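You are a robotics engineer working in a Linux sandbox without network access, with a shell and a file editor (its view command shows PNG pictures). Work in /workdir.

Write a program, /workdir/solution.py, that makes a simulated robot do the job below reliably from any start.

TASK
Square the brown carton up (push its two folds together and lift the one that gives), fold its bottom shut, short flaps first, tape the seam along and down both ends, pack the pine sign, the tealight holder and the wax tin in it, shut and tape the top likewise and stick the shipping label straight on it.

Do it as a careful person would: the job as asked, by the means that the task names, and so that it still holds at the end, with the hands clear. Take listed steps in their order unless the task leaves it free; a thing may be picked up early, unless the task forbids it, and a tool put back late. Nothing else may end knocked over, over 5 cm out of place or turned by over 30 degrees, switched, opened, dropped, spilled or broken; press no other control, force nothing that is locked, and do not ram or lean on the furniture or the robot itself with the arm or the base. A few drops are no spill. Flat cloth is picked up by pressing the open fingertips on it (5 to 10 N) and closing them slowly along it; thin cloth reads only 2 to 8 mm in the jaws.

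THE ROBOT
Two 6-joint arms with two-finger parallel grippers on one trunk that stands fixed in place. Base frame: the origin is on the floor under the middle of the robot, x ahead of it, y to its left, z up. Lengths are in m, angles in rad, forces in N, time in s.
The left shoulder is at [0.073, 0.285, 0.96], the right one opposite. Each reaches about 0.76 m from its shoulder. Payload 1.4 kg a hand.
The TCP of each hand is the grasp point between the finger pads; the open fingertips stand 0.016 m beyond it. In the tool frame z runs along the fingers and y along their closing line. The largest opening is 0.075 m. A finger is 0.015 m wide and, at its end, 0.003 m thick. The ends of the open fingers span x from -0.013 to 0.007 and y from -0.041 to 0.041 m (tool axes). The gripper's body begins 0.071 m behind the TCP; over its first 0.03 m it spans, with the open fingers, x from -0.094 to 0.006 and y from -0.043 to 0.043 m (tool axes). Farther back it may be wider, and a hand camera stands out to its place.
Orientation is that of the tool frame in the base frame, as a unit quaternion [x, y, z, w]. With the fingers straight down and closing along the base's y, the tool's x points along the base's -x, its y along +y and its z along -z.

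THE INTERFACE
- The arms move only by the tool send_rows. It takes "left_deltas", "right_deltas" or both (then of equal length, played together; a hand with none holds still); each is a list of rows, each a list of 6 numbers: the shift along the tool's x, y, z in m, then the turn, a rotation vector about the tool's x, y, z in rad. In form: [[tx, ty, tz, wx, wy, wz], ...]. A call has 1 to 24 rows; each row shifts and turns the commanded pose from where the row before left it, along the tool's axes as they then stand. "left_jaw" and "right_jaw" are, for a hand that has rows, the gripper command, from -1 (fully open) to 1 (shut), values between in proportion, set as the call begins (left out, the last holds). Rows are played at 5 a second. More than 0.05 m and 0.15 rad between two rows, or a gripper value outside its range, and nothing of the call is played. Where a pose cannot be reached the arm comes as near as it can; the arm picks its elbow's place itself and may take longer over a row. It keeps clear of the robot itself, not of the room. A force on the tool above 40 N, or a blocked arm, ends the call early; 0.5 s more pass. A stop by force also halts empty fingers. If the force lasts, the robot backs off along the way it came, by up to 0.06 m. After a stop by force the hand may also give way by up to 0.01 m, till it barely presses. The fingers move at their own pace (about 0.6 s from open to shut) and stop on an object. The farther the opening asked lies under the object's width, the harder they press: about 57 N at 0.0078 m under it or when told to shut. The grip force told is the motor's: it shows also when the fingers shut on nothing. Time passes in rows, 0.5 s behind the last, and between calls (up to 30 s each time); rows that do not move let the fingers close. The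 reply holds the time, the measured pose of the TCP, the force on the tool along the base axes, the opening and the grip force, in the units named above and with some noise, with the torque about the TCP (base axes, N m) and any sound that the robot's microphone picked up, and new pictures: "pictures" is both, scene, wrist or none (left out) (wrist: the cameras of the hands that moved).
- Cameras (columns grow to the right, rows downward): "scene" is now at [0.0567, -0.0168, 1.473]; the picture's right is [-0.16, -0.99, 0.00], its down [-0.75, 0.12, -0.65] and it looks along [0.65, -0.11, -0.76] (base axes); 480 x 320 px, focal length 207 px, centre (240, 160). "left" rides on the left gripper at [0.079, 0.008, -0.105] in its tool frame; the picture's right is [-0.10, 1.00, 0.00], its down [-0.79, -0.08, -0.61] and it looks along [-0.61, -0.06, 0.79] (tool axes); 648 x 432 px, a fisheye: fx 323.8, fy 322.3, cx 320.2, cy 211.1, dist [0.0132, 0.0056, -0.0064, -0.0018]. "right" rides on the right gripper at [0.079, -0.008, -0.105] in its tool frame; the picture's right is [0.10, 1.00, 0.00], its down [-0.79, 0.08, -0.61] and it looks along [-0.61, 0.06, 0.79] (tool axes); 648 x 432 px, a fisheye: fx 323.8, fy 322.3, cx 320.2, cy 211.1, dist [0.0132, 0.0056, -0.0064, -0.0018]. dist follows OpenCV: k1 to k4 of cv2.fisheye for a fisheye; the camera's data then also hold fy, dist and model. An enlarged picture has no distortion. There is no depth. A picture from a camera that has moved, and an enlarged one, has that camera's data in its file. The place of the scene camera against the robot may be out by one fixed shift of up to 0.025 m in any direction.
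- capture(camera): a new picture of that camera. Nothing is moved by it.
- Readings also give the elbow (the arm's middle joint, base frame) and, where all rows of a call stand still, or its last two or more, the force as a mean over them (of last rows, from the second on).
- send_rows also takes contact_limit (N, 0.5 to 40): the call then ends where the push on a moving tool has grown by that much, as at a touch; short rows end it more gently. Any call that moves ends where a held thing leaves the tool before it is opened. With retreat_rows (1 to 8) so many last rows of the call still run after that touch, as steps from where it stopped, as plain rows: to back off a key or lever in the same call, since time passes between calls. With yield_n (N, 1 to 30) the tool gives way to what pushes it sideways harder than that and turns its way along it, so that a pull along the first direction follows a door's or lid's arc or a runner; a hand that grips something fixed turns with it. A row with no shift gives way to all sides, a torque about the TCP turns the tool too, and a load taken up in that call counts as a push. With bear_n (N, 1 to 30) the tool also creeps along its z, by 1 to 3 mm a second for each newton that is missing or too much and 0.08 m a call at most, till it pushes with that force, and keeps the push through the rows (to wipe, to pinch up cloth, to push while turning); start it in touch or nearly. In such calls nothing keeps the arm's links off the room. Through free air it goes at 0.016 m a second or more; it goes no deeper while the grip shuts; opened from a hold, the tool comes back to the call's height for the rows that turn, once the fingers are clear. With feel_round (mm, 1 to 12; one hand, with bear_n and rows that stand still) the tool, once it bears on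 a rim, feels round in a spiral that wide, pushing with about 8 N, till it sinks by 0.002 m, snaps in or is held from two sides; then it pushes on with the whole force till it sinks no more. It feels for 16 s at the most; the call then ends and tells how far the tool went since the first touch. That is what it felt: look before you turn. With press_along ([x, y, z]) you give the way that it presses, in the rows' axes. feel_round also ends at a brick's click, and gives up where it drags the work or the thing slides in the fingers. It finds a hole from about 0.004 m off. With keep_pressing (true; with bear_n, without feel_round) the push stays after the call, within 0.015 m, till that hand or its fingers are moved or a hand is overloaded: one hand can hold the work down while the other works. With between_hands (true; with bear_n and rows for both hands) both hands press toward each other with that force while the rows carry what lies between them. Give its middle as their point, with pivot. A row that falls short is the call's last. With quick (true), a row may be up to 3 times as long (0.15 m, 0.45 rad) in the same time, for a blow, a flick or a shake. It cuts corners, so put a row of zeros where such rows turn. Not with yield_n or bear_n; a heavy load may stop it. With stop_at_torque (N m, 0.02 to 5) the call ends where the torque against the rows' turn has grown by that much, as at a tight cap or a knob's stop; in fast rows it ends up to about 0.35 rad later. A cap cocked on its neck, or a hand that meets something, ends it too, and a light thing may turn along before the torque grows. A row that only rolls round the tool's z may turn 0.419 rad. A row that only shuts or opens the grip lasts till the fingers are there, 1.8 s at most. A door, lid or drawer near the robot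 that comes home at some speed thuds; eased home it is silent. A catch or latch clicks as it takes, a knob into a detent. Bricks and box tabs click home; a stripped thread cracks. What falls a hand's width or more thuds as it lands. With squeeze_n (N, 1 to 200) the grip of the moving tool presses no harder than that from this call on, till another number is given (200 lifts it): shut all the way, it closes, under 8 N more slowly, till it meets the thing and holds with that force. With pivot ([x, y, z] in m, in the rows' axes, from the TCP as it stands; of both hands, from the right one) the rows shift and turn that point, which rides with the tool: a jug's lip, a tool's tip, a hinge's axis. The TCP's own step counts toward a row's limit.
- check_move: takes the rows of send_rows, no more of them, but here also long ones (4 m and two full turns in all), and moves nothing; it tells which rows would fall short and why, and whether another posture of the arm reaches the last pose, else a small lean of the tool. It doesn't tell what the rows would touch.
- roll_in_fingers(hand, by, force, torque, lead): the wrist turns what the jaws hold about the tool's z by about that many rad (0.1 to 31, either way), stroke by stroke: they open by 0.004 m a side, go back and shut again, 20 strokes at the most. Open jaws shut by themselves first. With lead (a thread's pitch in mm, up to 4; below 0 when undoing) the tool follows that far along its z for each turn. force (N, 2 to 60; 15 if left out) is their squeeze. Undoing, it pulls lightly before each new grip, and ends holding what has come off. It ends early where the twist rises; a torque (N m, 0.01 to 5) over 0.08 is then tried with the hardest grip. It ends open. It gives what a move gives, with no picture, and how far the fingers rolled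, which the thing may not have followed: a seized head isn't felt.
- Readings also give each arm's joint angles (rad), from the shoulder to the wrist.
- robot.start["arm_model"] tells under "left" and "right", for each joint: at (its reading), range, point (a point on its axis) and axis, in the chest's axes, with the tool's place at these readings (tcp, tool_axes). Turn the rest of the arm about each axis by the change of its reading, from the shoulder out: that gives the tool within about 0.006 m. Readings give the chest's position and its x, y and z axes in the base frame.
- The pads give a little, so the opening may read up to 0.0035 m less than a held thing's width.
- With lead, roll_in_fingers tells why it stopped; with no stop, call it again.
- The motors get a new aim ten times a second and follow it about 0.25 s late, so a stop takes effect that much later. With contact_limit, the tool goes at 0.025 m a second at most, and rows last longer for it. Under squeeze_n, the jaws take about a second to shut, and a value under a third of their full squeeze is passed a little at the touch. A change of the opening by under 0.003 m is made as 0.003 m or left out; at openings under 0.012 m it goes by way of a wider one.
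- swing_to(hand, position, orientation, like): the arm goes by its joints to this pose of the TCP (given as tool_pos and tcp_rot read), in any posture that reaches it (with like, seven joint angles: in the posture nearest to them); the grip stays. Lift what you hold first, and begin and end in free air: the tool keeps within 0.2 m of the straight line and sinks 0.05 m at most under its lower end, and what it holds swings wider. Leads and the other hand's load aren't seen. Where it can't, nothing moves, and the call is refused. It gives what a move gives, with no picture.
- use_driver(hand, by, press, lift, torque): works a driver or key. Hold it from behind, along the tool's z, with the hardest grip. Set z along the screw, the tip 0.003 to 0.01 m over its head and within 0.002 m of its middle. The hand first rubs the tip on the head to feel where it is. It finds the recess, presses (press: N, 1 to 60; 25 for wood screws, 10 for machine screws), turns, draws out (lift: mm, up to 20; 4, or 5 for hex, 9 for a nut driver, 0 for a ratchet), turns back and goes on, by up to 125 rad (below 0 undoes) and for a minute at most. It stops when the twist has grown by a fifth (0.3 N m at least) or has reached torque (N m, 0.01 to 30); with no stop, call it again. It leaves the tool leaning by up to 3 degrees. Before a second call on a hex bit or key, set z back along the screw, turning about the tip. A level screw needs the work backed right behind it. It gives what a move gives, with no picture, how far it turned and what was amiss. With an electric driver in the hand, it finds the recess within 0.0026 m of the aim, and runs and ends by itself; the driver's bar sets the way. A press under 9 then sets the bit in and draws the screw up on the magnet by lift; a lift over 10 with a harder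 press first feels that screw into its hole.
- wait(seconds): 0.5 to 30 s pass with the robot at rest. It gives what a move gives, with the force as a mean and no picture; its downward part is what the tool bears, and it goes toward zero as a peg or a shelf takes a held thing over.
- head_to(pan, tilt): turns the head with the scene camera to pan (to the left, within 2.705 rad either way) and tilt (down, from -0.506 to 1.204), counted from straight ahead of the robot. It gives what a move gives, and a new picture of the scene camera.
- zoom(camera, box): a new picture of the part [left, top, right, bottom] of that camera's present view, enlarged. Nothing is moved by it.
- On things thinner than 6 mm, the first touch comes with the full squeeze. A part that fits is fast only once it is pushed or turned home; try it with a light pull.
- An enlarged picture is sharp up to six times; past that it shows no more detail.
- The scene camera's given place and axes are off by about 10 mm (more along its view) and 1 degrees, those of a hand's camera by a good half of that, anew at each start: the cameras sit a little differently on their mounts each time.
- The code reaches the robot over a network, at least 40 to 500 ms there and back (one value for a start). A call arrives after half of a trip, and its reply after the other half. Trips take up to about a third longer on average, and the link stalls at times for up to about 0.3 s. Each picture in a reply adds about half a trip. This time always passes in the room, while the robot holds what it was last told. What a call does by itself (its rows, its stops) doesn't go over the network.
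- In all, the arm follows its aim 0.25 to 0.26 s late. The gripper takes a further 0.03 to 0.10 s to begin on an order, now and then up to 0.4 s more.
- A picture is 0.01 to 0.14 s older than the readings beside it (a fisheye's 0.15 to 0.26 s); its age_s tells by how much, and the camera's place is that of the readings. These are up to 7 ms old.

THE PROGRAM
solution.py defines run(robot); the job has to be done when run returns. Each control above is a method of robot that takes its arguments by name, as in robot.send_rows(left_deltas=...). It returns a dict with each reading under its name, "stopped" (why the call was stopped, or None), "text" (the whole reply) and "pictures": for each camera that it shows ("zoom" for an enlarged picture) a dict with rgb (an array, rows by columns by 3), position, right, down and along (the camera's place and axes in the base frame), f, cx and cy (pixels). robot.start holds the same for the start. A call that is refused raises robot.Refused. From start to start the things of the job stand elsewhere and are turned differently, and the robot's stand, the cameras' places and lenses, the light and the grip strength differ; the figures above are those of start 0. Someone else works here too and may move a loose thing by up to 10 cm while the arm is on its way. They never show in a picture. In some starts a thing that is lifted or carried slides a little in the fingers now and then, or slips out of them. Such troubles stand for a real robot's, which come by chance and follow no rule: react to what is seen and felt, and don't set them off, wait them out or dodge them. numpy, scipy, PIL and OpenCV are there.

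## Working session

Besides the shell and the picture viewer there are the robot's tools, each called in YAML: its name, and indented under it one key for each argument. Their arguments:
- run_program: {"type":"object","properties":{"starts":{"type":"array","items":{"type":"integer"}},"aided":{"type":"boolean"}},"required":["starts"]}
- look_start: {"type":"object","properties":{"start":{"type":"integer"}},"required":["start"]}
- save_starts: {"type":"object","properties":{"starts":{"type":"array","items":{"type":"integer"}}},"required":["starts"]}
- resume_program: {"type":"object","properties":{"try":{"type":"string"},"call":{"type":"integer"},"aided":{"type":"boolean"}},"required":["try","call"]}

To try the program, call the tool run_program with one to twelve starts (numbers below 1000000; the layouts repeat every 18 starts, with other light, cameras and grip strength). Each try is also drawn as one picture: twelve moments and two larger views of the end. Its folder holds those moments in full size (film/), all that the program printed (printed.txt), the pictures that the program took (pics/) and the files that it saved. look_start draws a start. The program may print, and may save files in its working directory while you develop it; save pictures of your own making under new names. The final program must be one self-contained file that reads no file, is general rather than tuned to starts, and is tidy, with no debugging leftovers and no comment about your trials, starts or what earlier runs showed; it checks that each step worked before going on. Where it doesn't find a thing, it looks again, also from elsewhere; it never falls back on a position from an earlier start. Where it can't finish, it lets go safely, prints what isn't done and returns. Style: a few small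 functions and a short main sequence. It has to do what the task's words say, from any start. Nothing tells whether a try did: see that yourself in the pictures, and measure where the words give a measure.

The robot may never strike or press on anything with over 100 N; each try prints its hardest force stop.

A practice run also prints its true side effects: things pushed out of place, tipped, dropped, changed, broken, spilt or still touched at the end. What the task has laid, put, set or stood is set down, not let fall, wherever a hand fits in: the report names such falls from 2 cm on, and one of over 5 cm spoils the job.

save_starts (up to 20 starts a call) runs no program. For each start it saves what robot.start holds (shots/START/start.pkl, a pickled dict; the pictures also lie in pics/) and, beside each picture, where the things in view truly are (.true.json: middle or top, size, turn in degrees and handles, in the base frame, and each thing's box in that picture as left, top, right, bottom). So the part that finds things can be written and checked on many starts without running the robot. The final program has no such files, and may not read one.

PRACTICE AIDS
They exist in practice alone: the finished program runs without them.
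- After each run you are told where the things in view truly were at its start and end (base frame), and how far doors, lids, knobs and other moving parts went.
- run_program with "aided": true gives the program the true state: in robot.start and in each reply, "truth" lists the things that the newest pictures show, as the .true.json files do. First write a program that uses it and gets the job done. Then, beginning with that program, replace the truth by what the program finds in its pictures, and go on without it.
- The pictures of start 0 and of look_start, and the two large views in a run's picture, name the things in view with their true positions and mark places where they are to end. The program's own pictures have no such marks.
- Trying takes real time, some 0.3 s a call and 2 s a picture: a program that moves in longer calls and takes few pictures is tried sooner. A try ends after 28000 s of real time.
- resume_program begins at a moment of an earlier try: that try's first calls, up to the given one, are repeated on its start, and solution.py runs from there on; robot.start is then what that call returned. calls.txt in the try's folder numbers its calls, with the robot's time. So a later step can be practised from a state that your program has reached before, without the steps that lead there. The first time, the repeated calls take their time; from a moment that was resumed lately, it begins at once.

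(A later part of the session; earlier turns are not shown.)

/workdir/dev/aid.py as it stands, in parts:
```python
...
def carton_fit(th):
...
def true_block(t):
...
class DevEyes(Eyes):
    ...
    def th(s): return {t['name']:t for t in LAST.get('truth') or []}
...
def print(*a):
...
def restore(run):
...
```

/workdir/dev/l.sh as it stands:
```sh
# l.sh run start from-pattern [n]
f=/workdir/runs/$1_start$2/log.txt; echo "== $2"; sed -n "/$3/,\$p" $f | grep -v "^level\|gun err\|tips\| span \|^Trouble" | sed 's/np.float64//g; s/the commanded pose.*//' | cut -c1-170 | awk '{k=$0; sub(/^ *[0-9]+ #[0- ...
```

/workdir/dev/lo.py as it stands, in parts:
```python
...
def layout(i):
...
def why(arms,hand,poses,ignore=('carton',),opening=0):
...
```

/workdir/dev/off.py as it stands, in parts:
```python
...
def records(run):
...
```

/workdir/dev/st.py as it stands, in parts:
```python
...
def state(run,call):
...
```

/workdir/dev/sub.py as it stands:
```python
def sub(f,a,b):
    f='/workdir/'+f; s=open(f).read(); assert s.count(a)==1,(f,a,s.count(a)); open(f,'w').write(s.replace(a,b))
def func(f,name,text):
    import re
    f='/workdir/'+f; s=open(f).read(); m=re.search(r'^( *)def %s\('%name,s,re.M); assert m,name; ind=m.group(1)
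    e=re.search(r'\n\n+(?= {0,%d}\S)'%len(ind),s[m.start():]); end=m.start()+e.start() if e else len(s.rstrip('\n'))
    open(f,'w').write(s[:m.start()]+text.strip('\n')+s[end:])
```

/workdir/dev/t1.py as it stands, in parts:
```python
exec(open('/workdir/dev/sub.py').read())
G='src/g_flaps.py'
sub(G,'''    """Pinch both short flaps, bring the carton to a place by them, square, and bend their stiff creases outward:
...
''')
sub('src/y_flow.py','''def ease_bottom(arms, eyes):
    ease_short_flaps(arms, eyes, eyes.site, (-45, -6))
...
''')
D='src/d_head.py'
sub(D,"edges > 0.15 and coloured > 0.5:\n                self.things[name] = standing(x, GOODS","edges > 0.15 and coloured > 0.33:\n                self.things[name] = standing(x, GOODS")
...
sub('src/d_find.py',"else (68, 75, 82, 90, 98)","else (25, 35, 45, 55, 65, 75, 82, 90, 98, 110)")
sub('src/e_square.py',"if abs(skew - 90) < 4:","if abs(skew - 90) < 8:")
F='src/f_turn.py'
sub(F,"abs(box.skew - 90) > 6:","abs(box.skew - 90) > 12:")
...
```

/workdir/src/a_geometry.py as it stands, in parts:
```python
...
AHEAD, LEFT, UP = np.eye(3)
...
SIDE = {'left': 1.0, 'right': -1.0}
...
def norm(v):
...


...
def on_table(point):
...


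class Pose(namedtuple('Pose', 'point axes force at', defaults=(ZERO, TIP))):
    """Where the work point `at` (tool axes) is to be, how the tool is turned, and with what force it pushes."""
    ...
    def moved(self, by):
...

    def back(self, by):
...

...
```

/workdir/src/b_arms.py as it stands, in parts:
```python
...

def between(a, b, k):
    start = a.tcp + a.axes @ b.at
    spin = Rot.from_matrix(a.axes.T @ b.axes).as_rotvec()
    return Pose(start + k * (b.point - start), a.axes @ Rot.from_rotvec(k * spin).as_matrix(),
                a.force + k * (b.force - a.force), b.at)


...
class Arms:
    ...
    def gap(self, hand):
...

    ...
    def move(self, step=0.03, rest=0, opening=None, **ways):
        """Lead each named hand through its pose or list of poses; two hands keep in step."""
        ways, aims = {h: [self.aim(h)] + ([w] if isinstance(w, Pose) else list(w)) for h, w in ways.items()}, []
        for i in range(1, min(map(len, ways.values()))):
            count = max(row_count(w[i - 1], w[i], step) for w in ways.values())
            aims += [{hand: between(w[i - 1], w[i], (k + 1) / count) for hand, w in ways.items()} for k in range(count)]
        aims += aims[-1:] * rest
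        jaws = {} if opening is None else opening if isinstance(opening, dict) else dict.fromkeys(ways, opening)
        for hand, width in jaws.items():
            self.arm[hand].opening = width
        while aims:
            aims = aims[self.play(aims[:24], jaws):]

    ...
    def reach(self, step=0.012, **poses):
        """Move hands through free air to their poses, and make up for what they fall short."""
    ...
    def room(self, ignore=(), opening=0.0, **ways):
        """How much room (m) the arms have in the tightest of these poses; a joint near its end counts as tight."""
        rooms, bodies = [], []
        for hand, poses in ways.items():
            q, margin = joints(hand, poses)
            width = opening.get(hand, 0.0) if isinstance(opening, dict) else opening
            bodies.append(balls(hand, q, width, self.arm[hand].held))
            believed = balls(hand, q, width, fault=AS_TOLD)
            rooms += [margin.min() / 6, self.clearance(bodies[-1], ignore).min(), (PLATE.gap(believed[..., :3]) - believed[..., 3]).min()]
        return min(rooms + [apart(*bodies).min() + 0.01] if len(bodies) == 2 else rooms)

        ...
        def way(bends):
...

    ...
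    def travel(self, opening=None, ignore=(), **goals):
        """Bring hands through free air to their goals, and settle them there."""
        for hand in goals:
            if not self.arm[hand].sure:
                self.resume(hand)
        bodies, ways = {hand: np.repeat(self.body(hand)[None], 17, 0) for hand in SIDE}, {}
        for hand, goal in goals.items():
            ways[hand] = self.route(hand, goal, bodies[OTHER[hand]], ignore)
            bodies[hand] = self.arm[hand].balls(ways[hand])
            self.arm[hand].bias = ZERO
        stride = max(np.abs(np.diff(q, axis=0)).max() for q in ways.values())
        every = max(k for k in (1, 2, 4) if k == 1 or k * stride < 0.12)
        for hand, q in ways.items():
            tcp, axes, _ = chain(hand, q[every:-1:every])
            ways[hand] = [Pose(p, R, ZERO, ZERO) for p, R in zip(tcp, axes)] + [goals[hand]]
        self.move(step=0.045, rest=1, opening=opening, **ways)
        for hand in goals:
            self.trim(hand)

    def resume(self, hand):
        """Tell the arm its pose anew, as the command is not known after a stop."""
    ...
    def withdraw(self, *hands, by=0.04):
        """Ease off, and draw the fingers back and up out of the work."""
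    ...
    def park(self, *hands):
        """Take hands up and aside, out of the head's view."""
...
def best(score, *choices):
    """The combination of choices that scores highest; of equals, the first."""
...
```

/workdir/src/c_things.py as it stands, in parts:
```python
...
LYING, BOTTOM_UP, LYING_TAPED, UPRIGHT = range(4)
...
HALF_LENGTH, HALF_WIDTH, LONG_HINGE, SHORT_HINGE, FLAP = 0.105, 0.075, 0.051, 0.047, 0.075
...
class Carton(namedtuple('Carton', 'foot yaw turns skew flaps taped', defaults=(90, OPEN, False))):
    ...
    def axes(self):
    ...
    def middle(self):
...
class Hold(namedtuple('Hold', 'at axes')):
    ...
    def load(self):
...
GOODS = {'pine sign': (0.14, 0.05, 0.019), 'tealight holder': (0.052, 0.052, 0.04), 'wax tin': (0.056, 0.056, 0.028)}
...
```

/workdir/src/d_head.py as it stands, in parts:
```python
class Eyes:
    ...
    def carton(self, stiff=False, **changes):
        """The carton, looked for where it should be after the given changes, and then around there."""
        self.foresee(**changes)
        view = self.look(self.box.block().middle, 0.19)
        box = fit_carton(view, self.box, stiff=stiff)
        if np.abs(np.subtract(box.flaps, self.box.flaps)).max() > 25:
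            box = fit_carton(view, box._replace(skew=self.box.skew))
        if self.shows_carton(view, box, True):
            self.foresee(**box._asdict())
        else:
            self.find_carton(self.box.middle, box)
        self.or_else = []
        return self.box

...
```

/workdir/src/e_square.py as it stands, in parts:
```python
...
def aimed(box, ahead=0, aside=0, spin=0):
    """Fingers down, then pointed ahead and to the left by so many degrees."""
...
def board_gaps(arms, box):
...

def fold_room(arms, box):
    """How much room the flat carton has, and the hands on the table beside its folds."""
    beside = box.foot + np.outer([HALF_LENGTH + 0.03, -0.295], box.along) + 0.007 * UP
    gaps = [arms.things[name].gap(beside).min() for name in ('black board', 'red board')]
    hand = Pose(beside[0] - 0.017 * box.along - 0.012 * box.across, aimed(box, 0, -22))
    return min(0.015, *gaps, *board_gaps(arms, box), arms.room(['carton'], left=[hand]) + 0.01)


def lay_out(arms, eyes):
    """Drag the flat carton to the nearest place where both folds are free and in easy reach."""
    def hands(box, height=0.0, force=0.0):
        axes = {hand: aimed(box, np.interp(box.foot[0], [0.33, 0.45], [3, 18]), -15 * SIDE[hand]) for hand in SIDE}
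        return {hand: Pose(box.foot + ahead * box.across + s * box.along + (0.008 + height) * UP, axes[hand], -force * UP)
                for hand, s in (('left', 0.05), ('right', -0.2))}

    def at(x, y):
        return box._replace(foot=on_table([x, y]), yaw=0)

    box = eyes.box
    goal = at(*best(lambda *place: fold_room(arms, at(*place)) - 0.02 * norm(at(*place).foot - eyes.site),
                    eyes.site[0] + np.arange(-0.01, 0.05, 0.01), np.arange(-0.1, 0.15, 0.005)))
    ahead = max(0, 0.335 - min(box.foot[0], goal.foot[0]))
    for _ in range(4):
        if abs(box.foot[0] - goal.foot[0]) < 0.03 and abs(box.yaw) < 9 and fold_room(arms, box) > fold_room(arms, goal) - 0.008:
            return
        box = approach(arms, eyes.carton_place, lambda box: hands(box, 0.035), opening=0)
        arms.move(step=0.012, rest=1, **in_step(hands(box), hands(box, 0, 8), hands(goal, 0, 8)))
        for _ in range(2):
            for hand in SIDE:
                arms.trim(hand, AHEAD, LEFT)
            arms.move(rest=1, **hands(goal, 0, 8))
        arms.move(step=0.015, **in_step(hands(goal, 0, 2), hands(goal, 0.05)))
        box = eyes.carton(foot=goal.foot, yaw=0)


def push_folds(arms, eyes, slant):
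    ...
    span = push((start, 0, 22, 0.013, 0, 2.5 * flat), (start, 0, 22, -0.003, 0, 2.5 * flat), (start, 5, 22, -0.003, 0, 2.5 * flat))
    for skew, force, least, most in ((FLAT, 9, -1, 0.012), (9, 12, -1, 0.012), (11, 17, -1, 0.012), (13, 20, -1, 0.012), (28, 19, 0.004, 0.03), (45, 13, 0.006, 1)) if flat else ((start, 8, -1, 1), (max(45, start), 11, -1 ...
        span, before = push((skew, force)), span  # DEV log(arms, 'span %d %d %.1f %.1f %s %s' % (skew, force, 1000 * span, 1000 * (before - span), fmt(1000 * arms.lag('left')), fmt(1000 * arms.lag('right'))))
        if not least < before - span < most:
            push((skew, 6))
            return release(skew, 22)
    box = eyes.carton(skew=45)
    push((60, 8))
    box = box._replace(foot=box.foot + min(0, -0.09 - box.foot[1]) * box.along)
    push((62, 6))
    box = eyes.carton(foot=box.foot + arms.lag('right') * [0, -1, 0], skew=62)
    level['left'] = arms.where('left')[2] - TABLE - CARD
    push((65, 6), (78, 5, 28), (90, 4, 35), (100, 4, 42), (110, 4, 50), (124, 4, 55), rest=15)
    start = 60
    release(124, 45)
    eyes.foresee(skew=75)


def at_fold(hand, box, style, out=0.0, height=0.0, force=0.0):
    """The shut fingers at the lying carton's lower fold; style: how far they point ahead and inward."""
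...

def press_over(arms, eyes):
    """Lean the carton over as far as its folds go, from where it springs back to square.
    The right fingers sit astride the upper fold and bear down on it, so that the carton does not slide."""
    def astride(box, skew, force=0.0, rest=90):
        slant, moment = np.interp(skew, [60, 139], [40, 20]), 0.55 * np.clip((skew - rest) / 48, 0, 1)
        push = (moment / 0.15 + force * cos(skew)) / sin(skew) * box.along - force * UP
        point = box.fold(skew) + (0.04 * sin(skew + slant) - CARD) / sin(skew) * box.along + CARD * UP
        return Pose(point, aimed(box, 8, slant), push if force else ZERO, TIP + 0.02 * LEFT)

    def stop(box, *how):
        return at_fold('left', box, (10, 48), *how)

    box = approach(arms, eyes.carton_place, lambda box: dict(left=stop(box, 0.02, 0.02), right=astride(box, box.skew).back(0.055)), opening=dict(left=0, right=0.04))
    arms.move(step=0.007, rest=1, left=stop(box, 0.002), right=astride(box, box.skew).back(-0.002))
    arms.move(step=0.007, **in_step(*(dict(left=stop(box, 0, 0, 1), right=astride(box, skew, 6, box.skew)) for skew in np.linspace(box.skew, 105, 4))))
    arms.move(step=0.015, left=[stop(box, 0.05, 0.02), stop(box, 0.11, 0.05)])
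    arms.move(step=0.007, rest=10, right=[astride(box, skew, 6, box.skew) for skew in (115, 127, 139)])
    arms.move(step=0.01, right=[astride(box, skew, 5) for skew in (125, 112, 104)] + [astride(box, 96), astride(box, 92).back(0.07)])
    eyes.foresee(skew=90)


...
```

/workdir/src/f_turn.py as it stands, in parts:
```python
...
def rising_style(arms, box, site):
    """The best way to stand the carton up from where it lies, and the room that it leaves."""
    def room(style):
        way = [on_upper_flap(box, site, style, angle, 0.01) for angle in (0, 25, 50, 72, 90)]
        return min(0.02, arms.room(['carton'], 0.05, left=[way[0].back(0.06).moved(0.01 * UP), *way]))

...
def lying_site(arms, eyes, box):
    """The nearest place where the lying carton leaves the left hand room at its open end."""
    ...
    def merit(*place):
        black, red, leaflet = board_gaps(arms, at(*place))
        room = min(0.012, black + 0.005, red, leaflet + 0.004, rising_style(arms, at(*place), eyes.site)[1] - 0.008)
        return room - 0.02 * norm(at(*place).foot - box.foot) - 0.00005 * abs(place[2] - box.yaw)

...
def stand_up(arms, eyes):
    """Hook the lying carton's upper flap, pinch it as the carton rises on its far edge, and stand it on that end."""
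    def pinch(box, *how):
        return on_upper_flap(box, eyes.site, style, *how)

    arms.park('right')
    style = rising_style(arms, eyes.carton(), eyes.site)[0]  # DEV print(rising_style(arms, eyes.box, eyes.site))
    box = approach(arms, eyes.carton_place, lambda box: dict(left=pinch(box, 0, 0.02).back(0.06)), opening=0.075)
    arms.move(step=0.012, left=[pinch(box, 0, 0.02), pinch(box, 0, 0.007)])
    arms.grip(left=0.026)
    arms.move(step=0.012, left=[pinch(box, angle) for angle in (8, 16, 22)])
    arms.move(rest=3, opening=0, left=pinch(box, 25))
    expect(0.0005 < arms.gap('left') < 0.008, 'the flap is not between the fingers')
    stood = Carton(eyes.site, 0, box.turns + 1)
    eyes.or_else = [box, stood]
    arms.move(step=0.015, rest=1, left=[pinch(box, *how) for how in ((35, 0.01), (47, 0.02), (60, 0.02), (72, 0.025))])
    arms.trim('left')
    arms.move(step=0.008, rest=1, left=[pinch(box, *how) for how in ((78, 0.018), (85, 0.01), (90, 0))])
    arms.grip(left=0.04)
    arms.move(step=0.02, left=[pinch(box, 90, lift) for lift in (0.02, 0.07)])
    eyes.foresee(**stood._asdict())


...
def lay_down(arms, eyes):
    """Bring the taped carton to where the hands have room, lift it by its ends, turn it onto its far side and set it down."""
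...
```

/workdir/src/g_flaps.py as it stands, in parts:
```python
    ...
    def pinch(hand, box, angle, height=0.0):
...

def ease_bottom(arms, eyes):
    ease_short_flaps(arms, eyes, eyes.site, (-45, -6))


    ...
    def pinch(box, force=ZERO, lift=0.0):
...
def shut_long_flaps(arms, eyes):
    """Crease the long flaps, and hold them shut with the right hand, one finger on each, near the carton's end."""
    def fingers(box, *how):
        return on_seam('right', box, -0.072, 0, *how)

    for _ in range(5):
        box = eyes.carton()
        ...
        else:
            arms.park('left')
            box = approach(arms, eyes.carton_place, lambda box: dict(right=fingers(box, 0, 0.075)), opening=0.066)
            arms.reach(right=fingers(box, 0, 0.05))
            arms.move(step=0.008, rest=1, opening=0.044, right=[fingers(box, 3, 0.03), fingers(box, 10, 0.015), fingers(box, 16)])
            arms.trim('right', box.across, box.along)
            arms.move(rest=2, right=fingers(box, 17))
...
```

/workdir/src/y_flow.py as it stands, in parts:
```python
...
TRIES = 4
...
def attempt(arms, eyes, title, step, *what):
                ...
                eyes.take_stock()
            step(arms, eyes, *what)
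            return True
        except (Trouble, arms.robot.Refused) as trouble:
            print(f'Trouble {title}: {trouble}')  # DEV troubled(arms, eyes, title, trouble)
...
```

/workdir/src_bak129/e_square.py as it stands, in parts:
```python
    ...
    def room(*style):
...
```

View /workdir/pics/a.png

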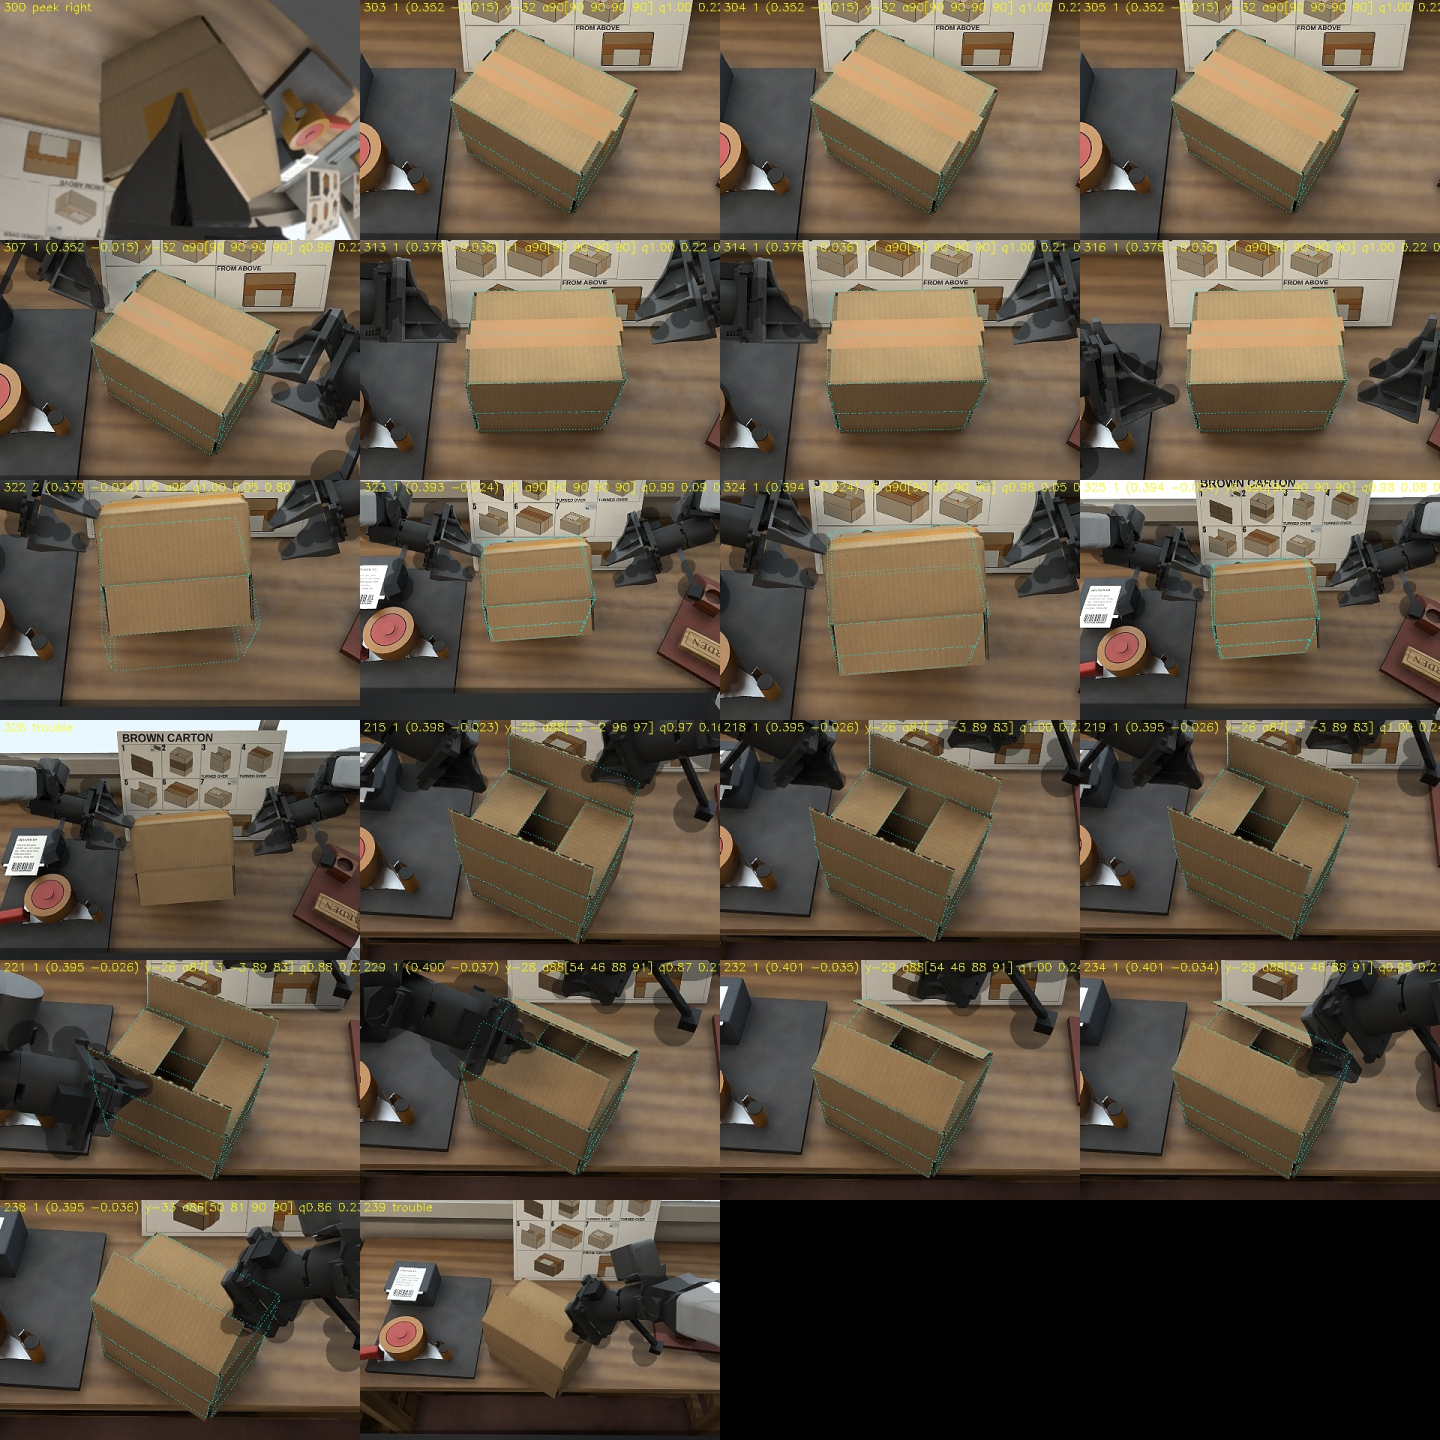

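```bash
cd /workdir; sed -n "/STEP 2/,/STEP 3/p" runs/150_start10/log.txt | grep "span\|level" | sed 's/np.float64//g' | cut -c1-100 | head -60; cat > /tmp/t2.py <<'E'
exec(open('/workdir/dev/st.py').read())
arms,e=state('150_start14',303)
L=arms.things['leaflet']; print(L.middle-L.axes@[0.1,0,0.154], e.site)
f=lying_site(arms,e,e.box._replace(turns=LYING_TAPED,yaw=0)); print(f.foot, board_gaps(arms,f))
E
python3 /tmp/t2.py
```

```text
level {'left': (-0.0022755892870382982), 'right': (0.027973245368833728)} 0.0048
 257 #151 span 2 9 323.2 17.2 (2 25 -10) (3 -13 -3)
level {'left': (-0.002088332324906455), 'right': (0.019465280319788454)} 0.005
 282 #168 span 2 9 313.5 23.1 (0 27 -12) (4 -20 -7)
level {'left': (-0.0022673796786708495), 'right': (0.03639533282612784)} 0.0044
 306 #185 span 2 9 329.0 12.3 (8 24 -9) (-5 -8 0)
level {'left': (-0.002078779389855339), 'right': (0.026921841844570256)} 0.0048
 332 #202 span 2 9 314.0 22.6 (0 31 -13) (1 -16 -6)
level {'left': (-0.0026140767675295546), 'right': (0.0160811422136894)} 0.0052
 356 #219 span 2 9 310.3 23.9 (3 29 -12) (-6 -21 -8)
level {'left': (-0.002251003663544909), 'right': (0.03475556659921653)} 0.0044
 382 #236 span 2 9 322.6 19.7 (3 29 -11) (0 -10 -6)
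level {'left': (-0.0021325516985023435), 'right': (0.01129780505728329)} 0.0054
 407 #253 span 2 9 312.9 34.2 (1 29 -13) (-1 -19 -13)
level {'left': (-0.002448026786556639), 'right': (0.0010160237513438036)} 0.006
 431 #270 span 2 9 353.0 1.2 (-1 7 -4) (-4 0 -3)
 432 #271 span 9 12 350.3 2.7 (-1 9 -4) (1 0 7)
 434 #272 span 11 17 347.4 2.9 (0 10 -5) (2 -1 7)
 436 #273 span 13 20 346.1 1.3 (0 11 -5) (2 0 8)
 438 #274 span 28 19 340.5 5.6 (-2 10 -3) (1 1 3)
 441 #275 span 45 13 324.3 16.2 (-1 7 -3) (0 -6 -9)
[ 0.5   -0.078  0.74 ] [ 0.35 -0.01  0.74]
[ 0.37 -0.04  0.74] [np.float64(0.043016068244878664), np.float64(0.17797126712527978), np.float64(0.04687606621629998)]
```

```bash
cd /workdir; cat dev/lo.py; cat > /tmp/t2.py <<'E'
exec(open('/workdir/dev/lo.py').read())
for i in range(18):
    arms,e=layout(i); T=arms.things; L=T['leaflet']
    def ext(b): 
        c=np.array([b.middle+b.axes@(b.half*[a,k,0]) for a in (-1,1) for k in (-1,1)]); return c
    print(i,'site',e.site[:2],'box',e.box.foot[:2],'black y>%.2f'%ext(T['black board'])[:,1].min(),'red y<%.2f at x %.2f'%(ext(T['red board'])[:,1].max(),ext(T['red board'])[ext(T['red board'])[:,1].argmax(),0]),'leaf %.2f'%(L.middle-L.axes@[0.1,0,0.154])[0],[ (n[:3],T[n].middle[:2].round(2).tolist()) for n in GOODS if n in T])
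E
python3 /tmp/t2.py
```

```text
exec(open('/workdir/dev/off.py').read())
import json,types
def layout(i):
    st=pickle.load(open(f'/workdir/shots/{i}/start.pkl','rb')); arms=Arms(types.SimpleNamespace(start=st)); e=Eyes(None,arms)
    try:
        d=pickle.load(open(f'/workdir/dev/lay{i}.pkl','rb'))
    except FileNotFoundError:
        th={}
        for c in ('scene','left','right'):
            for t in json.load(open(f'/workdir/shots/{i}/pics/000_{c}.true.json'))['things']: th.setdefault(t['name'],t)
        v=View(st['pictures']['scene'],np.zeros(6),None,e.hidden()); t=th['brown carton inside']; yaw=t['yaw']+90; c=on_table(np.array(t['top'])+0.045*yawed(yaw)[:,0]); box=Carton(c,yaw,0,2)
        T=arms.things
        def seen(name,size,col,near,swing,add):
            if name in th: return {'centre':th[name]['centre'],'yaw':th[name]['yaw']}
            x=fit(v,slab(size,TABLE),col,[*v.peak(col,BOARD,0.22,near,(0.28,0.32))[:2],0],0.08,swing); print('(seen',name,x.round(2),')'); return {'centre':x,'yaw':x[2]-add}
        b=seen('black work board',BLACK_BOARD,'black',(0.5,0.38),30,90); r=seen('red work board',RED_BOARD,'maroon',(0.45,-0.4),90,0)
        T['black board']=board=standing([*b['centre'][:2],b['yaw']+90],BLACK_BOARD,TABLE); T['red board']=standing([*r['centre'][:2],r['yaw']],RED_BOARD,TABLE)
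        T['feeder']=Block(board.middle + board.axes @ [0.083, 0.072, 0.045], board.axes, np.array([0.069, 0.06, 0.0375]))
        T['leaflet']=leaflet(fit(v, leaflet_shape, 'grey', [box.middle[0] + 0.2, box.middle[1], 0], 0.13, 5))
        stand=gun_stand(arms); T['gun']=stand.block()
        d=dict(things={k:tuple(t) for k,t in T.items()},edge=table_edge(v,box.middle),box=tuple(box),stand=tuple(stand),th=th); pickle.dump(d,open(f'/workdir/dev/lay{i}.pkl','wb'))
    arms.things.update({k:Block(*t) for k,t in d['things'].items()}); e.table_edge=d['edge']; e.box=Carton(*d['box']); e.site=choose_site(arms,e.box); e.stand=Gun(*d['stand']); e.th=d['th']
    return arms,e
def why(arms,hand,poses,ignore=('carton',),opening=0):
    q,m=joints(hand,poses); b=balls(hand,q,opening,arms.arm[hand].held); lim=np.minimum(q-LOW,HIGH-q).min(0)
    out={'J%d'%(lim.argmin()+1):lim.min()/6,'reach':m.min()/6+1e-6,'table':(b[...,2]-TABLE-b[...,3]).min(),'plate':(PLATE.gap(b[...,:3])-b[...,3]).min(),'self':apart(b[...,:2,:],b[...,11:,:]).min()}
    out.update({n:(t.gap(b[...,:3])-b[...,3]).min() for n,t in arms.things.items() if n not in ignore}); k=min(out,key=out.get); return '%s %.0f'%(k[:5],1000*out[k])
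0 site [0.377 0.03 ] box [ 0.431 -0.094] black y>0.55 red y<-0.37 at x 0.39 leaf 0.62 []
1 site [0.389 0.03 ] box [0.43  0.045] black y>0.20 red y<-0.26 at x 0.52 leaf 0.55 []
2 site [ 0.383 -0.02 ] box [ 0.427 -0.121] black y>0.13 red y<-0.39 at x 0.58 leaf 0.61 []
3 site [0.376 0.03 ] box [0.393 0.064] black y>0.27 red y<-0.22 at x 0.55 leaf 0.59 []
4 site [ 0.44 -0.01] box [ 0.498 -0.123] black y>0.12 red y<-0.38 at x 0.47 leaf 0.63 []
5 site [0.378 0.03 ] box [0.446 0.055] black y>0.31 red y<-0.28 at x 0.33 leaf 0.62 []
6 site [0.4  0.03] box [0.509 0.015] black y>0.23 red y<-0.31 at x 0.58 leaf 0.71 []
7 site [ 0.406 -0.02 ] box [ 0.454 -0.022] black y>0.12 red y<-0.35 at x 0.42 leaf 0.63 []
8 site [0.38 0.03] box [0.357 0.091] black y>0.27 red y<-0.21 at x 0.50 leaf 0.54 []
9 site [0.382 0.03 ] box [ 0.377 -0.008] black y>0.18 red y<-0.27 at x 0.49 leaf 0.59 []
10 site [0.375 0.03 ] box [0.402 0.184] black y>0.33 red y<-0.16 at x 0.44 leaf 0.53 []
11 site [0.38 0.03] box [0.401 0.024] black y>0.20 red y<-0.22 at x 0.30 leaf 0.59 []
12 site [0.378 0.03 ] box [ 0.426 -0.045] black y>0.16 red y<-0.37 at x 0.39 leaf 0.59 []
13 site [ 0.396 -0.05 ] box [0.452 0.008] black y>0.07 red y<-0.32 at x 0.57 leaf 0.61 []
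14 site [ 0.36 -0.  ] box [ 0.33  -0.005] black y>0.14 red y<-0.31 at x 0.27 leaf 0.51 []
15 site [ 0.38 -0.03] box [ 0.305 -0.014] black y>0.07 red y<-0.39 at x 0.26 leaf 0.51 []
16 site [0.35 0.03] box [0.288 0.085] black y>0.22 red y<-0.25 at x 0.60 leaf 0.50 []
17 site [ 0.38 -0.  ] box [0.341 0.015] black y>0.14 red y<-0.34 at x 0.30 leaf 0.57 []
```

```bash
cd /workdir; cat > /tmp/e.py <<'E'
exec(open('/workdir/dev/sub.py').read())
func('src/e_square.py','fold_room','''def fold_room(arms, box):
    """How much room the flat carton has, and the hands on the table beside its folds."""
    beside = box.foot + np.outer([HALF_LENGTH + 0.03, -0.295], box.along) + 0.007 * UP
    gaps = [arms.things[name].gap(beside).min() for name in ('black board', 'red board')]
    hands = {hand: [Pose(point - 0.017 * SIDE[hand] * box.along - 0.012 * box.across, aimed(box, 0, lean))]
             for hand, point, lean in zip(SIDE, beside, (-22, 43))}
    return min(0.015, *gaps, *board_gaps(arms, box), arms.room(['carton'], **hands) + 0.01)
''')
sub('dev/lo.py',"    return arms,e\n","""    r=arms.things['red board']
    for n,(u,v) in {'pine sign':(0,0),'tealight holder':(0,0),'wax tin':(0,0)}.items():
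        if n in e.th: arms.things[n]=true_block(e.th[n])
    return arms,e
""")
E
python3 /tmp/e.py;  cat > /tmp/t2.py <<'E'
exec(open('/workdir/dev/lo.py').read())
for i in range(18):
    arms,eyes=layout(i); T=arms.things; box=eyes.box
    def at(x,y,skew=2): return box._replace(foot=on_table([x,y]),yaw=0,skew=skew)
    goal = at(*best(lambda *place: fold_room(arms, at(*place)) - 0.02 * norm(at(*place).foot - eyes.site), eyes.site[0] + np.arange(-0.01, 0.05, 0.01), np.arange(-0.1, 0.2, 0.005)))
    s='%d %d goal %s room %.0f |'%(i,sum(n in T for n in GOODS),goal.foot[:2],1000*fold_room(arms,goal))
    for y in (-0.12,-0.09,-0.06,-0.03,0,0.03):
        b=at(goal.foot[0],y,90); s+=' %s/%s |'%(why(arms,'left',[at_fold('left',b,(12,55),0.0,0.01),at_fold('left',b,(10,48),0.05,0.02)]),why(arms,'right',[at_fold('right',b,(10,45),o,0.02+o/2) for o in (0,0.04,0.08)]))
    print(s)
E
python3 /tmp/t2.py
```

```text
0 3 goal [0.377 0.03 ] room 15 | table 22/table 38 | table 22/table 38 | table 22/table 38 | table 22/table 38 | table 22/table 38 | table 22/table 38 |
1 3 goal [0.389 0.03 ] room 15 | table 22/teali 35 | table 22/table 38 | table 22/table 38 | gun 9/table 38 | gun -19/table 38 | gun -24/table 38 |
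2 3 goal [ 0.383 -0.02 ] room 15 | table 22/table 38 | black 17/table 38 | gun -3/table 38 | gun -22/table 38 | gun -26/table 38 | gun -40/table 38 |
3 3 goal [0.366 0.09 ] room 15 | table 22/wax t 8 | table 22/wax t 14 | table 22/wax t 29 | table 22/table 38 | gun 18/table 38 | gun -8/table 38 |
4 3 goal [ 0.44 -0.01] room 15 | table 22/table 38 | black 20/table 38 | gun 8/table 38 | gun -21/table 38 | gun -26/table 38 | gun -36/table 38 |
5 3 goal [0.388 0.055] room 15 | table 22/pine  18 | table 22/pine  28 | table 22/table 38 | table 22/table 38 | table 22/table 38 | gun 16/table 38 |
6 3 goal [0.4  0.03] room 15 | table 22/teali 31 | table 22/table 38 | table 22/table 38 | gun 0/table 38 | gun -14/table 38 | gun -17/table 38 |
7 3 goal [ 0.396 -0.02 ] room 14 | table 22/table 38 | black 15/table 38 | gun -8/table 38 | gun -22/table 38 | gun -26/table 38 | gun -40/table 38 |
8 3 goal [0.37  0.065] room 15 | table 22/pine  17 | table 22/pine  26 | table 22/pine  35 | table 22/table 38 | gun 21/table 38 | gun -7/table 38 |
9 3 goal [0.382 0.015] room 6 | table 22/pine  20 | gun 16/pine  34 | gun -13/table 38 | gun -26/table 38 | gun -31/table 38 | gun -40/table 38 |
10 3 goal [0.365 0.155] room 12 | table 22/teali -13 | table 22/teali -11 | table 22/teali -4 | table 22/teali 3 | table 22/teali 17 | table 22/teali 30 |
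11 3 goal [0.42  0.065] room 4 | table 22/wax t 14 | table 22/wax t 14 | table 22/wax t 13 | black 21/wax t 22 | gun 10/wax t 35 | gun -18/table 38 |
12 3 goal [0.388 0.015] room 15 | table 22/table 38 | table 22/table 38 | gun 6/table 38 | gun -22/table 38 | gun -26/table 38 | gun -37/table 38 |
13 3 goal [ 0.386 -0.04 ] room 10 | black 18/table 38 | gun 10/table 38 | gun -18/table 38 | gun -24/table 38 | gun -35/table 38 | gun -36/table 38 |
14 3 goal [0.36 0.  ] room 15 | table 22/table 38 | table 22/table 38 | gun 9/table 38 | gun 5/table 38 | gun -18/table 38 | gun -18/table 38 |
15 3 goal [ 0.37  -0.015] room 2 | gun 19/table 38 | gun 8/table 38 | gun 3/table 38 | gun -2/table 38 | gun -7/table 38 | feede -23/table 38 |
16 3 goal [0.36 0.06] room 11 | table 22/pine  17 | table 22/pine  27 | table 22/table 38 | gun 12/table 38 | gun -16/table 38 | gun -22/table 38 |
17 3 goal [ 0.42  -0.035] room 11 | table 22/wax t 33 | table 22/table 38 | gun 10/table 38 | gun 3/table 38 | gun -7/table 38 | gun -2/table 38 |
```

View /workdir/runs/150_start14/film.png

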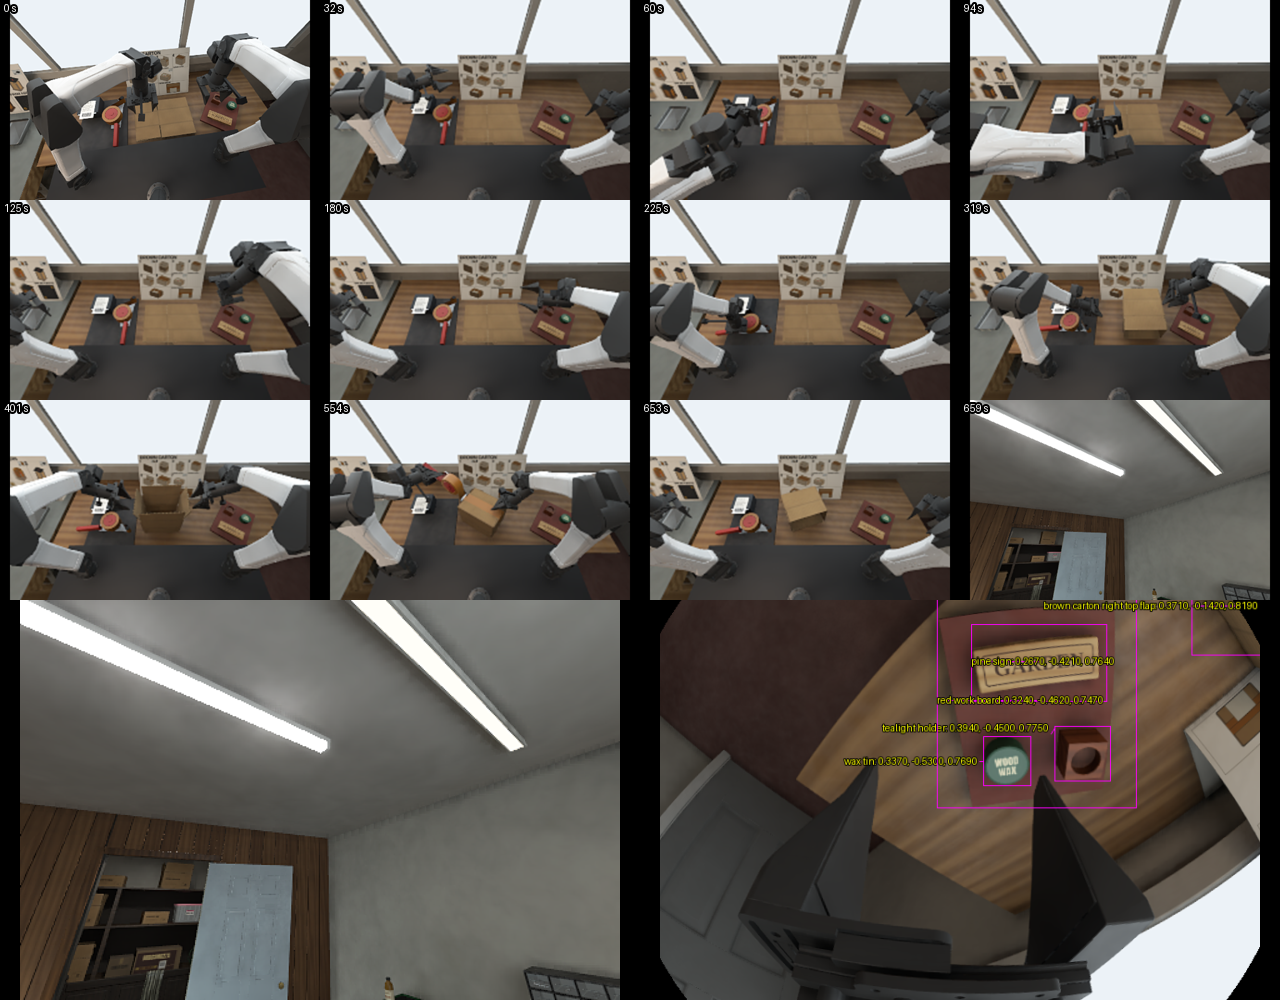

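```bash
cd /workdir; cat > /tmp/t2.py <<'E'
exec(open('/workdir/dev/off.py').read())
for d in records('150_start14'):
    if d['call'] in (316,322,334):
        th=d['th']; print(d['call'],[(n,th[n]['centre'],th[n].get('size'),th[n].get('tilt'),th[n].get('foot_top_z')) for n in th if 'leaflet' in n or n=='brown carton'])
        if sum('wall' in n or 'flap' in n for n in th)>=3:
            o,K,a=carton_fit(th); print(o,K[:,0],a)
            print(np.array([o+K@[h,l,w] for h in (-0.054,0.126) for w in (-0.078,0.078) for l in (-0.105,0.105)]))
E
python3 /tmp/t2.py; grep -n "leaflet" shots/14/pics/000_scene.true.json | head -2; python3 -c "
import json
for t in json.load(open('/workdir/shots/14/pics/000_scene.true.json'))['things']:
    if 'leaflet' in t['name']: print(t)"
```

```text
316 [('brown carton', [0.299, -0.04, 0.866], [0.21, 0.101, 0.004], 90, [0.816, 0.917])]
[ 0.376 -0.042  0.866] [-0.001 -0.    -1.   ] 87.47448057322244
[[ 0.301 -0.148  0.92 ]
 [ 0.296  0.062  0.92 ]
 [ 0.457 -0.145  0.92 ]
 [ 0.452  0.065  0.92 ]
 [ 0.301 -0.148  0.74 ]
 [ 0.296  0.062  0.74 ]
 [ 0.457 -0.145  0.74 ]
 [ 0.452  0.065  0.74 ]]
322 [('brown carton', [0.36, -0.027, 0.938], [0.21, 0.101, 0.004], 134, [0.893, 0.982])]
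[ 0.416 -0.031  0.884] [-0.696 -0.082 -0.714] 87.55521158029654
[[ 0.402 -0.131  0.984]
 [ 0.392  0.079  0.97 ]
 [ 0.514 -0.132  0.875]
 [ 0.504  0.077  0.862]
 [ 0.277 -0.145  0.856]
 [ 0.267  0.064  0.842]
 [ 0.389 -0.147  0.747]
 [ 0.379  0.062  0.733]]
334 [('brown carton', [0.417, -0.011, 0.895], [0.21, 0.101, 0.004], 180, [0.894, 0.897])]
```

```bash
cd /workdir; cat > /tmp/e.py <<'E'
exec(open('/workdir/dev/sub.py').read())
# travel: plan with the wider opening
sub('src/b_arms.py','''        for hand in goals:
            if not self.arm[hand].sure:
                self.resume(hand)
''','''        for hand in goals:
            self.arm[hand].opening = max(self.arm[hand].opening, of_hand(opening, hand) or 0)
            if not self.arm[hand].sure:
                self.resume(hand)
''')
sub('src/b_arms.py','''            width = opening.get(hand, 0.0) if isinstance(opening, dict) else opening
''','''            width = of_hand(opening, hand)
''')
sub('src/b_arms.py','''        jaws = {} if opening is None else opening if isinstance(opening, dict) else dict.fromkeys(ways, opening)
''','''        jaws = {hand: of_hand(opening, hand) for hand in ways if opening is not None}
''')
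sub('src/b_arms.py','''def between(a, b, k):''','''def of_hand(value, hand):
    return value[hand] if isinstance(value, dict) else value


def between(a, b, k):''')
sub('src/f_turn.py','''dict(left=pinch(box, 0, 0.02).back(0.06))''','''dict(left=pinch(box, 0, 0.02).back(0.07))''')
sub('src/f_turn.py','''[way[0].back(0.06).moved(0.01 * UP), *way]''','''[way[0].back(0.07).moved(0.01 * UP), *way]''')
sub('src/d_head.py','''        self.or_else = []
        return self.box''','''        return self.box''')
sub('src/y_flow.py','''            step(arms, eyes, *what)
''','''            step(arms, eyes, *what)
            eyes.or_else = []
''')
sub('src/g_flaps.py','''            ease_bottom(arms, eyes)
            continue''','''            arms.withdraw(*SIDE, by=0.06)
            arms.park()
            ease_bottom(arms, eyes)
            continue''')
sub('src/g_flaps.py','''opening=0.066)
            arms.reach(right=fingers(box, 0, 0.05))
            arms.move(step=0.008, rest=1, opening=0.044, right=[fingers(box, 3, 0.03), fingers(box, 10, 0.015), fingers(box, 16)])
''','''opening=0.072)
            arms.reach(right=fingers(box, 0, 0.05))
            arms.move(step=0.008, right=[fingers(box, 2, 0.03), fingers(box, 8, 0.016)])
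            arms.move(step=0.008, rest=1, opening=0.044, right=fingers(box, 16))
''')
sub('src/e_square.py','''np.arange(-0.1, 0.15, 0.005)))''','''np.arange(-0.1, 0.2, 0.005)))''')
sub('src/e_square.py','''    box = box._replace(foot=box.foot + min(0, -0.09 - box.foot[1]) * box.along)
''','''    box = box._replace(foot=box.foot + min(0, leaning_place(arms, box) - box.foot[1]) * box.along)
''')
sub('src/e_square.py','''def press_over(arms, eyes):''','''def room_at_fold(arms, hand, box):
    return min(0.02, arms.room(['carton'], **{hand: [at_fold(hand, box, (10, 48), out, 0.015 + out / 2) for out in (0, 0.04, 0.08)]}))


def leaning_place(arms, box):
    """How far to the side the carton is leant over: where both hands have room beside it."""
    def merit(y):
        return sum(room_at_fold(arms, hand, box._replace(foot=on_table([box.foot[0], y]))) for hand in SIDE) - 0.02 * y

    return max(np.arange(-0.09, 0.06, 0.01), key=merit)


def press_over(arms, eyes):''')
sub('src/f_turn.py','''        room = min(0.012, black + 0.005, red, leaflet + 0.004, rising_style(arms, at(*place), eyes.site)[1] - 0.008)
''','''        room = min(0.012, black + 0.005, red, leaflet + 0.004, room_at_fold(arms, 'right', at(*place)),
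                   rising_style(arms, at(*place), eyes.site)[1] - 0.008)
''')
E
python3 /tmp/e.py; cat > /tmp/t2.py <<'E'
exec(open('/workdir/dev/lo.py').read())
import time
for i in range(18):
    arms,eyes=layout(i); box=eyes.box._replace(foot=eyes.site,yaw=0,skew=90); t=time.time()
    y=leaning_place(arms,box); b=box._replace(foot=on_table([box.foot[0],y-0.03])); p=lying_site(arms,eyes,b)
    print(i,round(y,2),'here %.0f'%(1000*rising_style(arms,b,eyes.site)[1]),p.foot[:2],p.yaw,'%.0f %.0f'%(1000*rising_style(arms,p,eyes.site)[1],1000*room_at_fold(arms,'right',p)),round(time.time()-t,1))
E
python3 /tmp/t2.py
cat > dev/m3.py <<'E'
TRACE={'lay_down'}; SHOW='zoom'; TRIES=1; SPLIT=1; LOCAL=True
def main(arms,eyes):
    restore('150')
    lay_down(arms,eyes); eyes.carton()
E
sh dev/b.sh m3
```

```text
0 -0.09 here 2 [ 0.417 -0.09 ] 0 20 20 0.5
1 -0.09 here 10 [ 0.409 -0.09 ] 0 20 20 0.5
2 -0.09 here 7 [ 0.403 -0.11 ] 0 20 20 0.5
3 -0.05 here 1 [ 0.416 -0.06 ] 0 20 20 0.5
4 -0.09 here 20 [ 0.44 -0.13] 0 20 20 0.5
5 -0.08 here 2 [ 0.398 -0.09 ] -10 20 20 0.5
6 -0.09 here 18 [ 0.42 -0.09] 0 20 20 0.5
7 -0.09 here 20 [ 0.406 -0.11 ] 0 20 20 0.5
8 -0.08 here 5 [ 0.4  -0.06] 0 18 20 0.5
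9 -0.09 here 7 [ 0.402 -0.09 ] 0 20 20 0.5
10 0.04 here -6 [0.395 0.03 ] -10 11 19 0.5
11 -0.01 here -1 [ 0.42 -0.03] 0 20 13 0.5
12 -0.09 here 3 [ 0.418 -0.09 ] 0 20 20 0.5
13 -0.09 here 14 [ 0.416 -0.11 ] 0 20 20 0.5
14 -0.09 here -15 [ 0.38 -0.12] 0 5 20 0.5
15 -0.09 here 5 [ 0.38 -0.09] -10 17 20 0.5
16 -0.08 here -17 [ 0.37 -0.09] -10 11 20 0.5
17 -0.09 here 5 [ 0.42 -0.12] 0 20 20 0.5
```

resume_program:
  try: "150_start14"
  call: 303
  aided: true

```text
start 14: the program ran to its end; ended at 652 s after 37 calls; force stops 0; side effects: none; picture: runs/151_start14/film.png
truly, at the start (base frame, m): pine sign middle [0.267, -0.421, 0.764], turned 57.0 degrees; brown carton inside top [0.285, -0.005, 0.818], turned -90.0 degrees; tealight holder middle [0.394, -0.45, 0.775], turned 51.0 degrees; wax tin middle [0.337, -0.53, 0.769], turned 55.0 degrees; shipping label middle [0.405, 0.357, 0.83], turned -90.0 degrees; brown carton left bottom flap middle [0.245, 0.025, 0.748], turned to 0.0 degrees (shut 90.0, open 0.0); brown carton left wall middle [0.33, 0.025, 0.748], turned to 2.0 degrees (shut 90.0, open 0.0); brown carton front bottom flap middle [0.241, -0.005, 0.742], turned to 0.0 degrees (shut 90.0, open 0.0); brown carton left top flap middle [0.415, 0.025, 0.748], turned to 0.0 degrees (shut 90.0, open 0.0); brown carton front top flap middle [0.419, -0.005, 0.742], turned to 0.0 degrees (shut 90.0, open 0.0); brown carton right bottom flap middle [0.245, -0.185, 0.744], turned to -0.0 degrees (shut 90.0, open 0.0); brown carton back bottom flap middle [0.241, -0.155, 0.751], turned to 0.0 degrees (shut 90.0, open 0.0); red tape gun middle [0.333, 0.217, 0.784], turned 0.0 degrees; brown carton back wall middle [0.33, -0.155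, 0.751], turned to 178.0 degrees (shut 90.0, open 0.0); red work board middle [0.324, -0.462, 0.747], turned 55.0 degrees; brown carton back top flap middle [0.419, -0.155, 0.751], turned to 0.0 degrees (shut 90.0, open 0.0)
truly, at the end (base frame, m): brown carton middle [0.449, -0.072, 0.895], turned -89.0 degrees; pine sign middle [0.267, -0.421, 0.764], turned 57.0 degrees; brown carton inside top [0.494, -0.071, 0.819], turned -89.0 degrees; tealight holder middle [0.394, -0.45, 0.775], turned 51.0 degrees; wax tin middle [0.337, -0.53, 0.769], turned 55.0 degrees; shipping label middle [0.405, 0.357, 0.83], turned -90.0 degrees; brown carton left wall middle [0.448, 0.032, 0.818], turned to 87.4 degrees (shut 90.0, open 0.0); brown carton right wall middle [0.45, -0.182, 0.818], turned to 87.4 degrees (shut 90.0, open 0.0); brown carton left top flap middle [0.363, 0.031, 0.818], turned to 0.1 degrees (shut 90.0, open 0.0); brown carton right top flap middle [0.365, -0.183, 0.819], turned to 0.0 degrees (shut 90.0, open 0.0); brown carton left bottom flap middle [0.494, -0.006, 0.82], turned to 92.1 degrees (shut 90.0, open 0.0); brown carton front top flap middle [0.36, -0.073, 0.896], turned to -0.8 degrees (shut 90.0, open 0.0); brown carton front bottom flap middle [0.499, -0.071, 0.857], turned to 90.3 degrees (shut 90.0, open 0.0); brown carton back bottom flap middle [0.5, -0.078, 0.78], turned to 90.1 degrees (shut 90.0, open 0.0); brown carton back wall middle [0.449, -0.078, 0.742], turned to 92.6 degrees (shut 90.0, open 0.0); brown carton back top flap middle [0.36, -0.079, 0.743], turned to 1.2 degrees (shut 90.0, open 0.0)
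truly, parts that move: brown carton left bottom flap turns from 90 (shut) to 0 (open) degrees: 0 at the start, -44.1 to 171.1 on the way, 92.1 at the end; brown carton left wall turns from 90 (shut) to 0 (open) degrees: 2 at the start, 2 to 135 on the way, 87.4 at the end; brown carton front bottom flap turns from 90 (shut) to 0 (open) degrees: 0 at the start, -1.3 to 90.4 on the way, 90.3 at the end; brown carton left top flap turns from 90 (shut) to 0 (open) degrees: 0 at the start, 0 to 0.1 on the way, 0.1 at the end; brown carton front top flap turns from 90 (shut) to 0 (open) degrees: 0 at the start, -1 to 3.1 on the way, -0.8 at the end; brown carton right bottom flap turns from 90 (shut) to 0 (open) degrees: -0 at the start, -43.8 to 172 on the way, 95.8 at the end; brown carton back bottom flap turns from 90 (shut) to 0 (open) degrees: 0 at the start, -5.2 to 90.5 on the way, 90.1 at the end; brown carton back wall turns from 90 (shut) to 0 (open) degrees: 178 at the start, 45 to 178 on the way, 92.6 at the end
```

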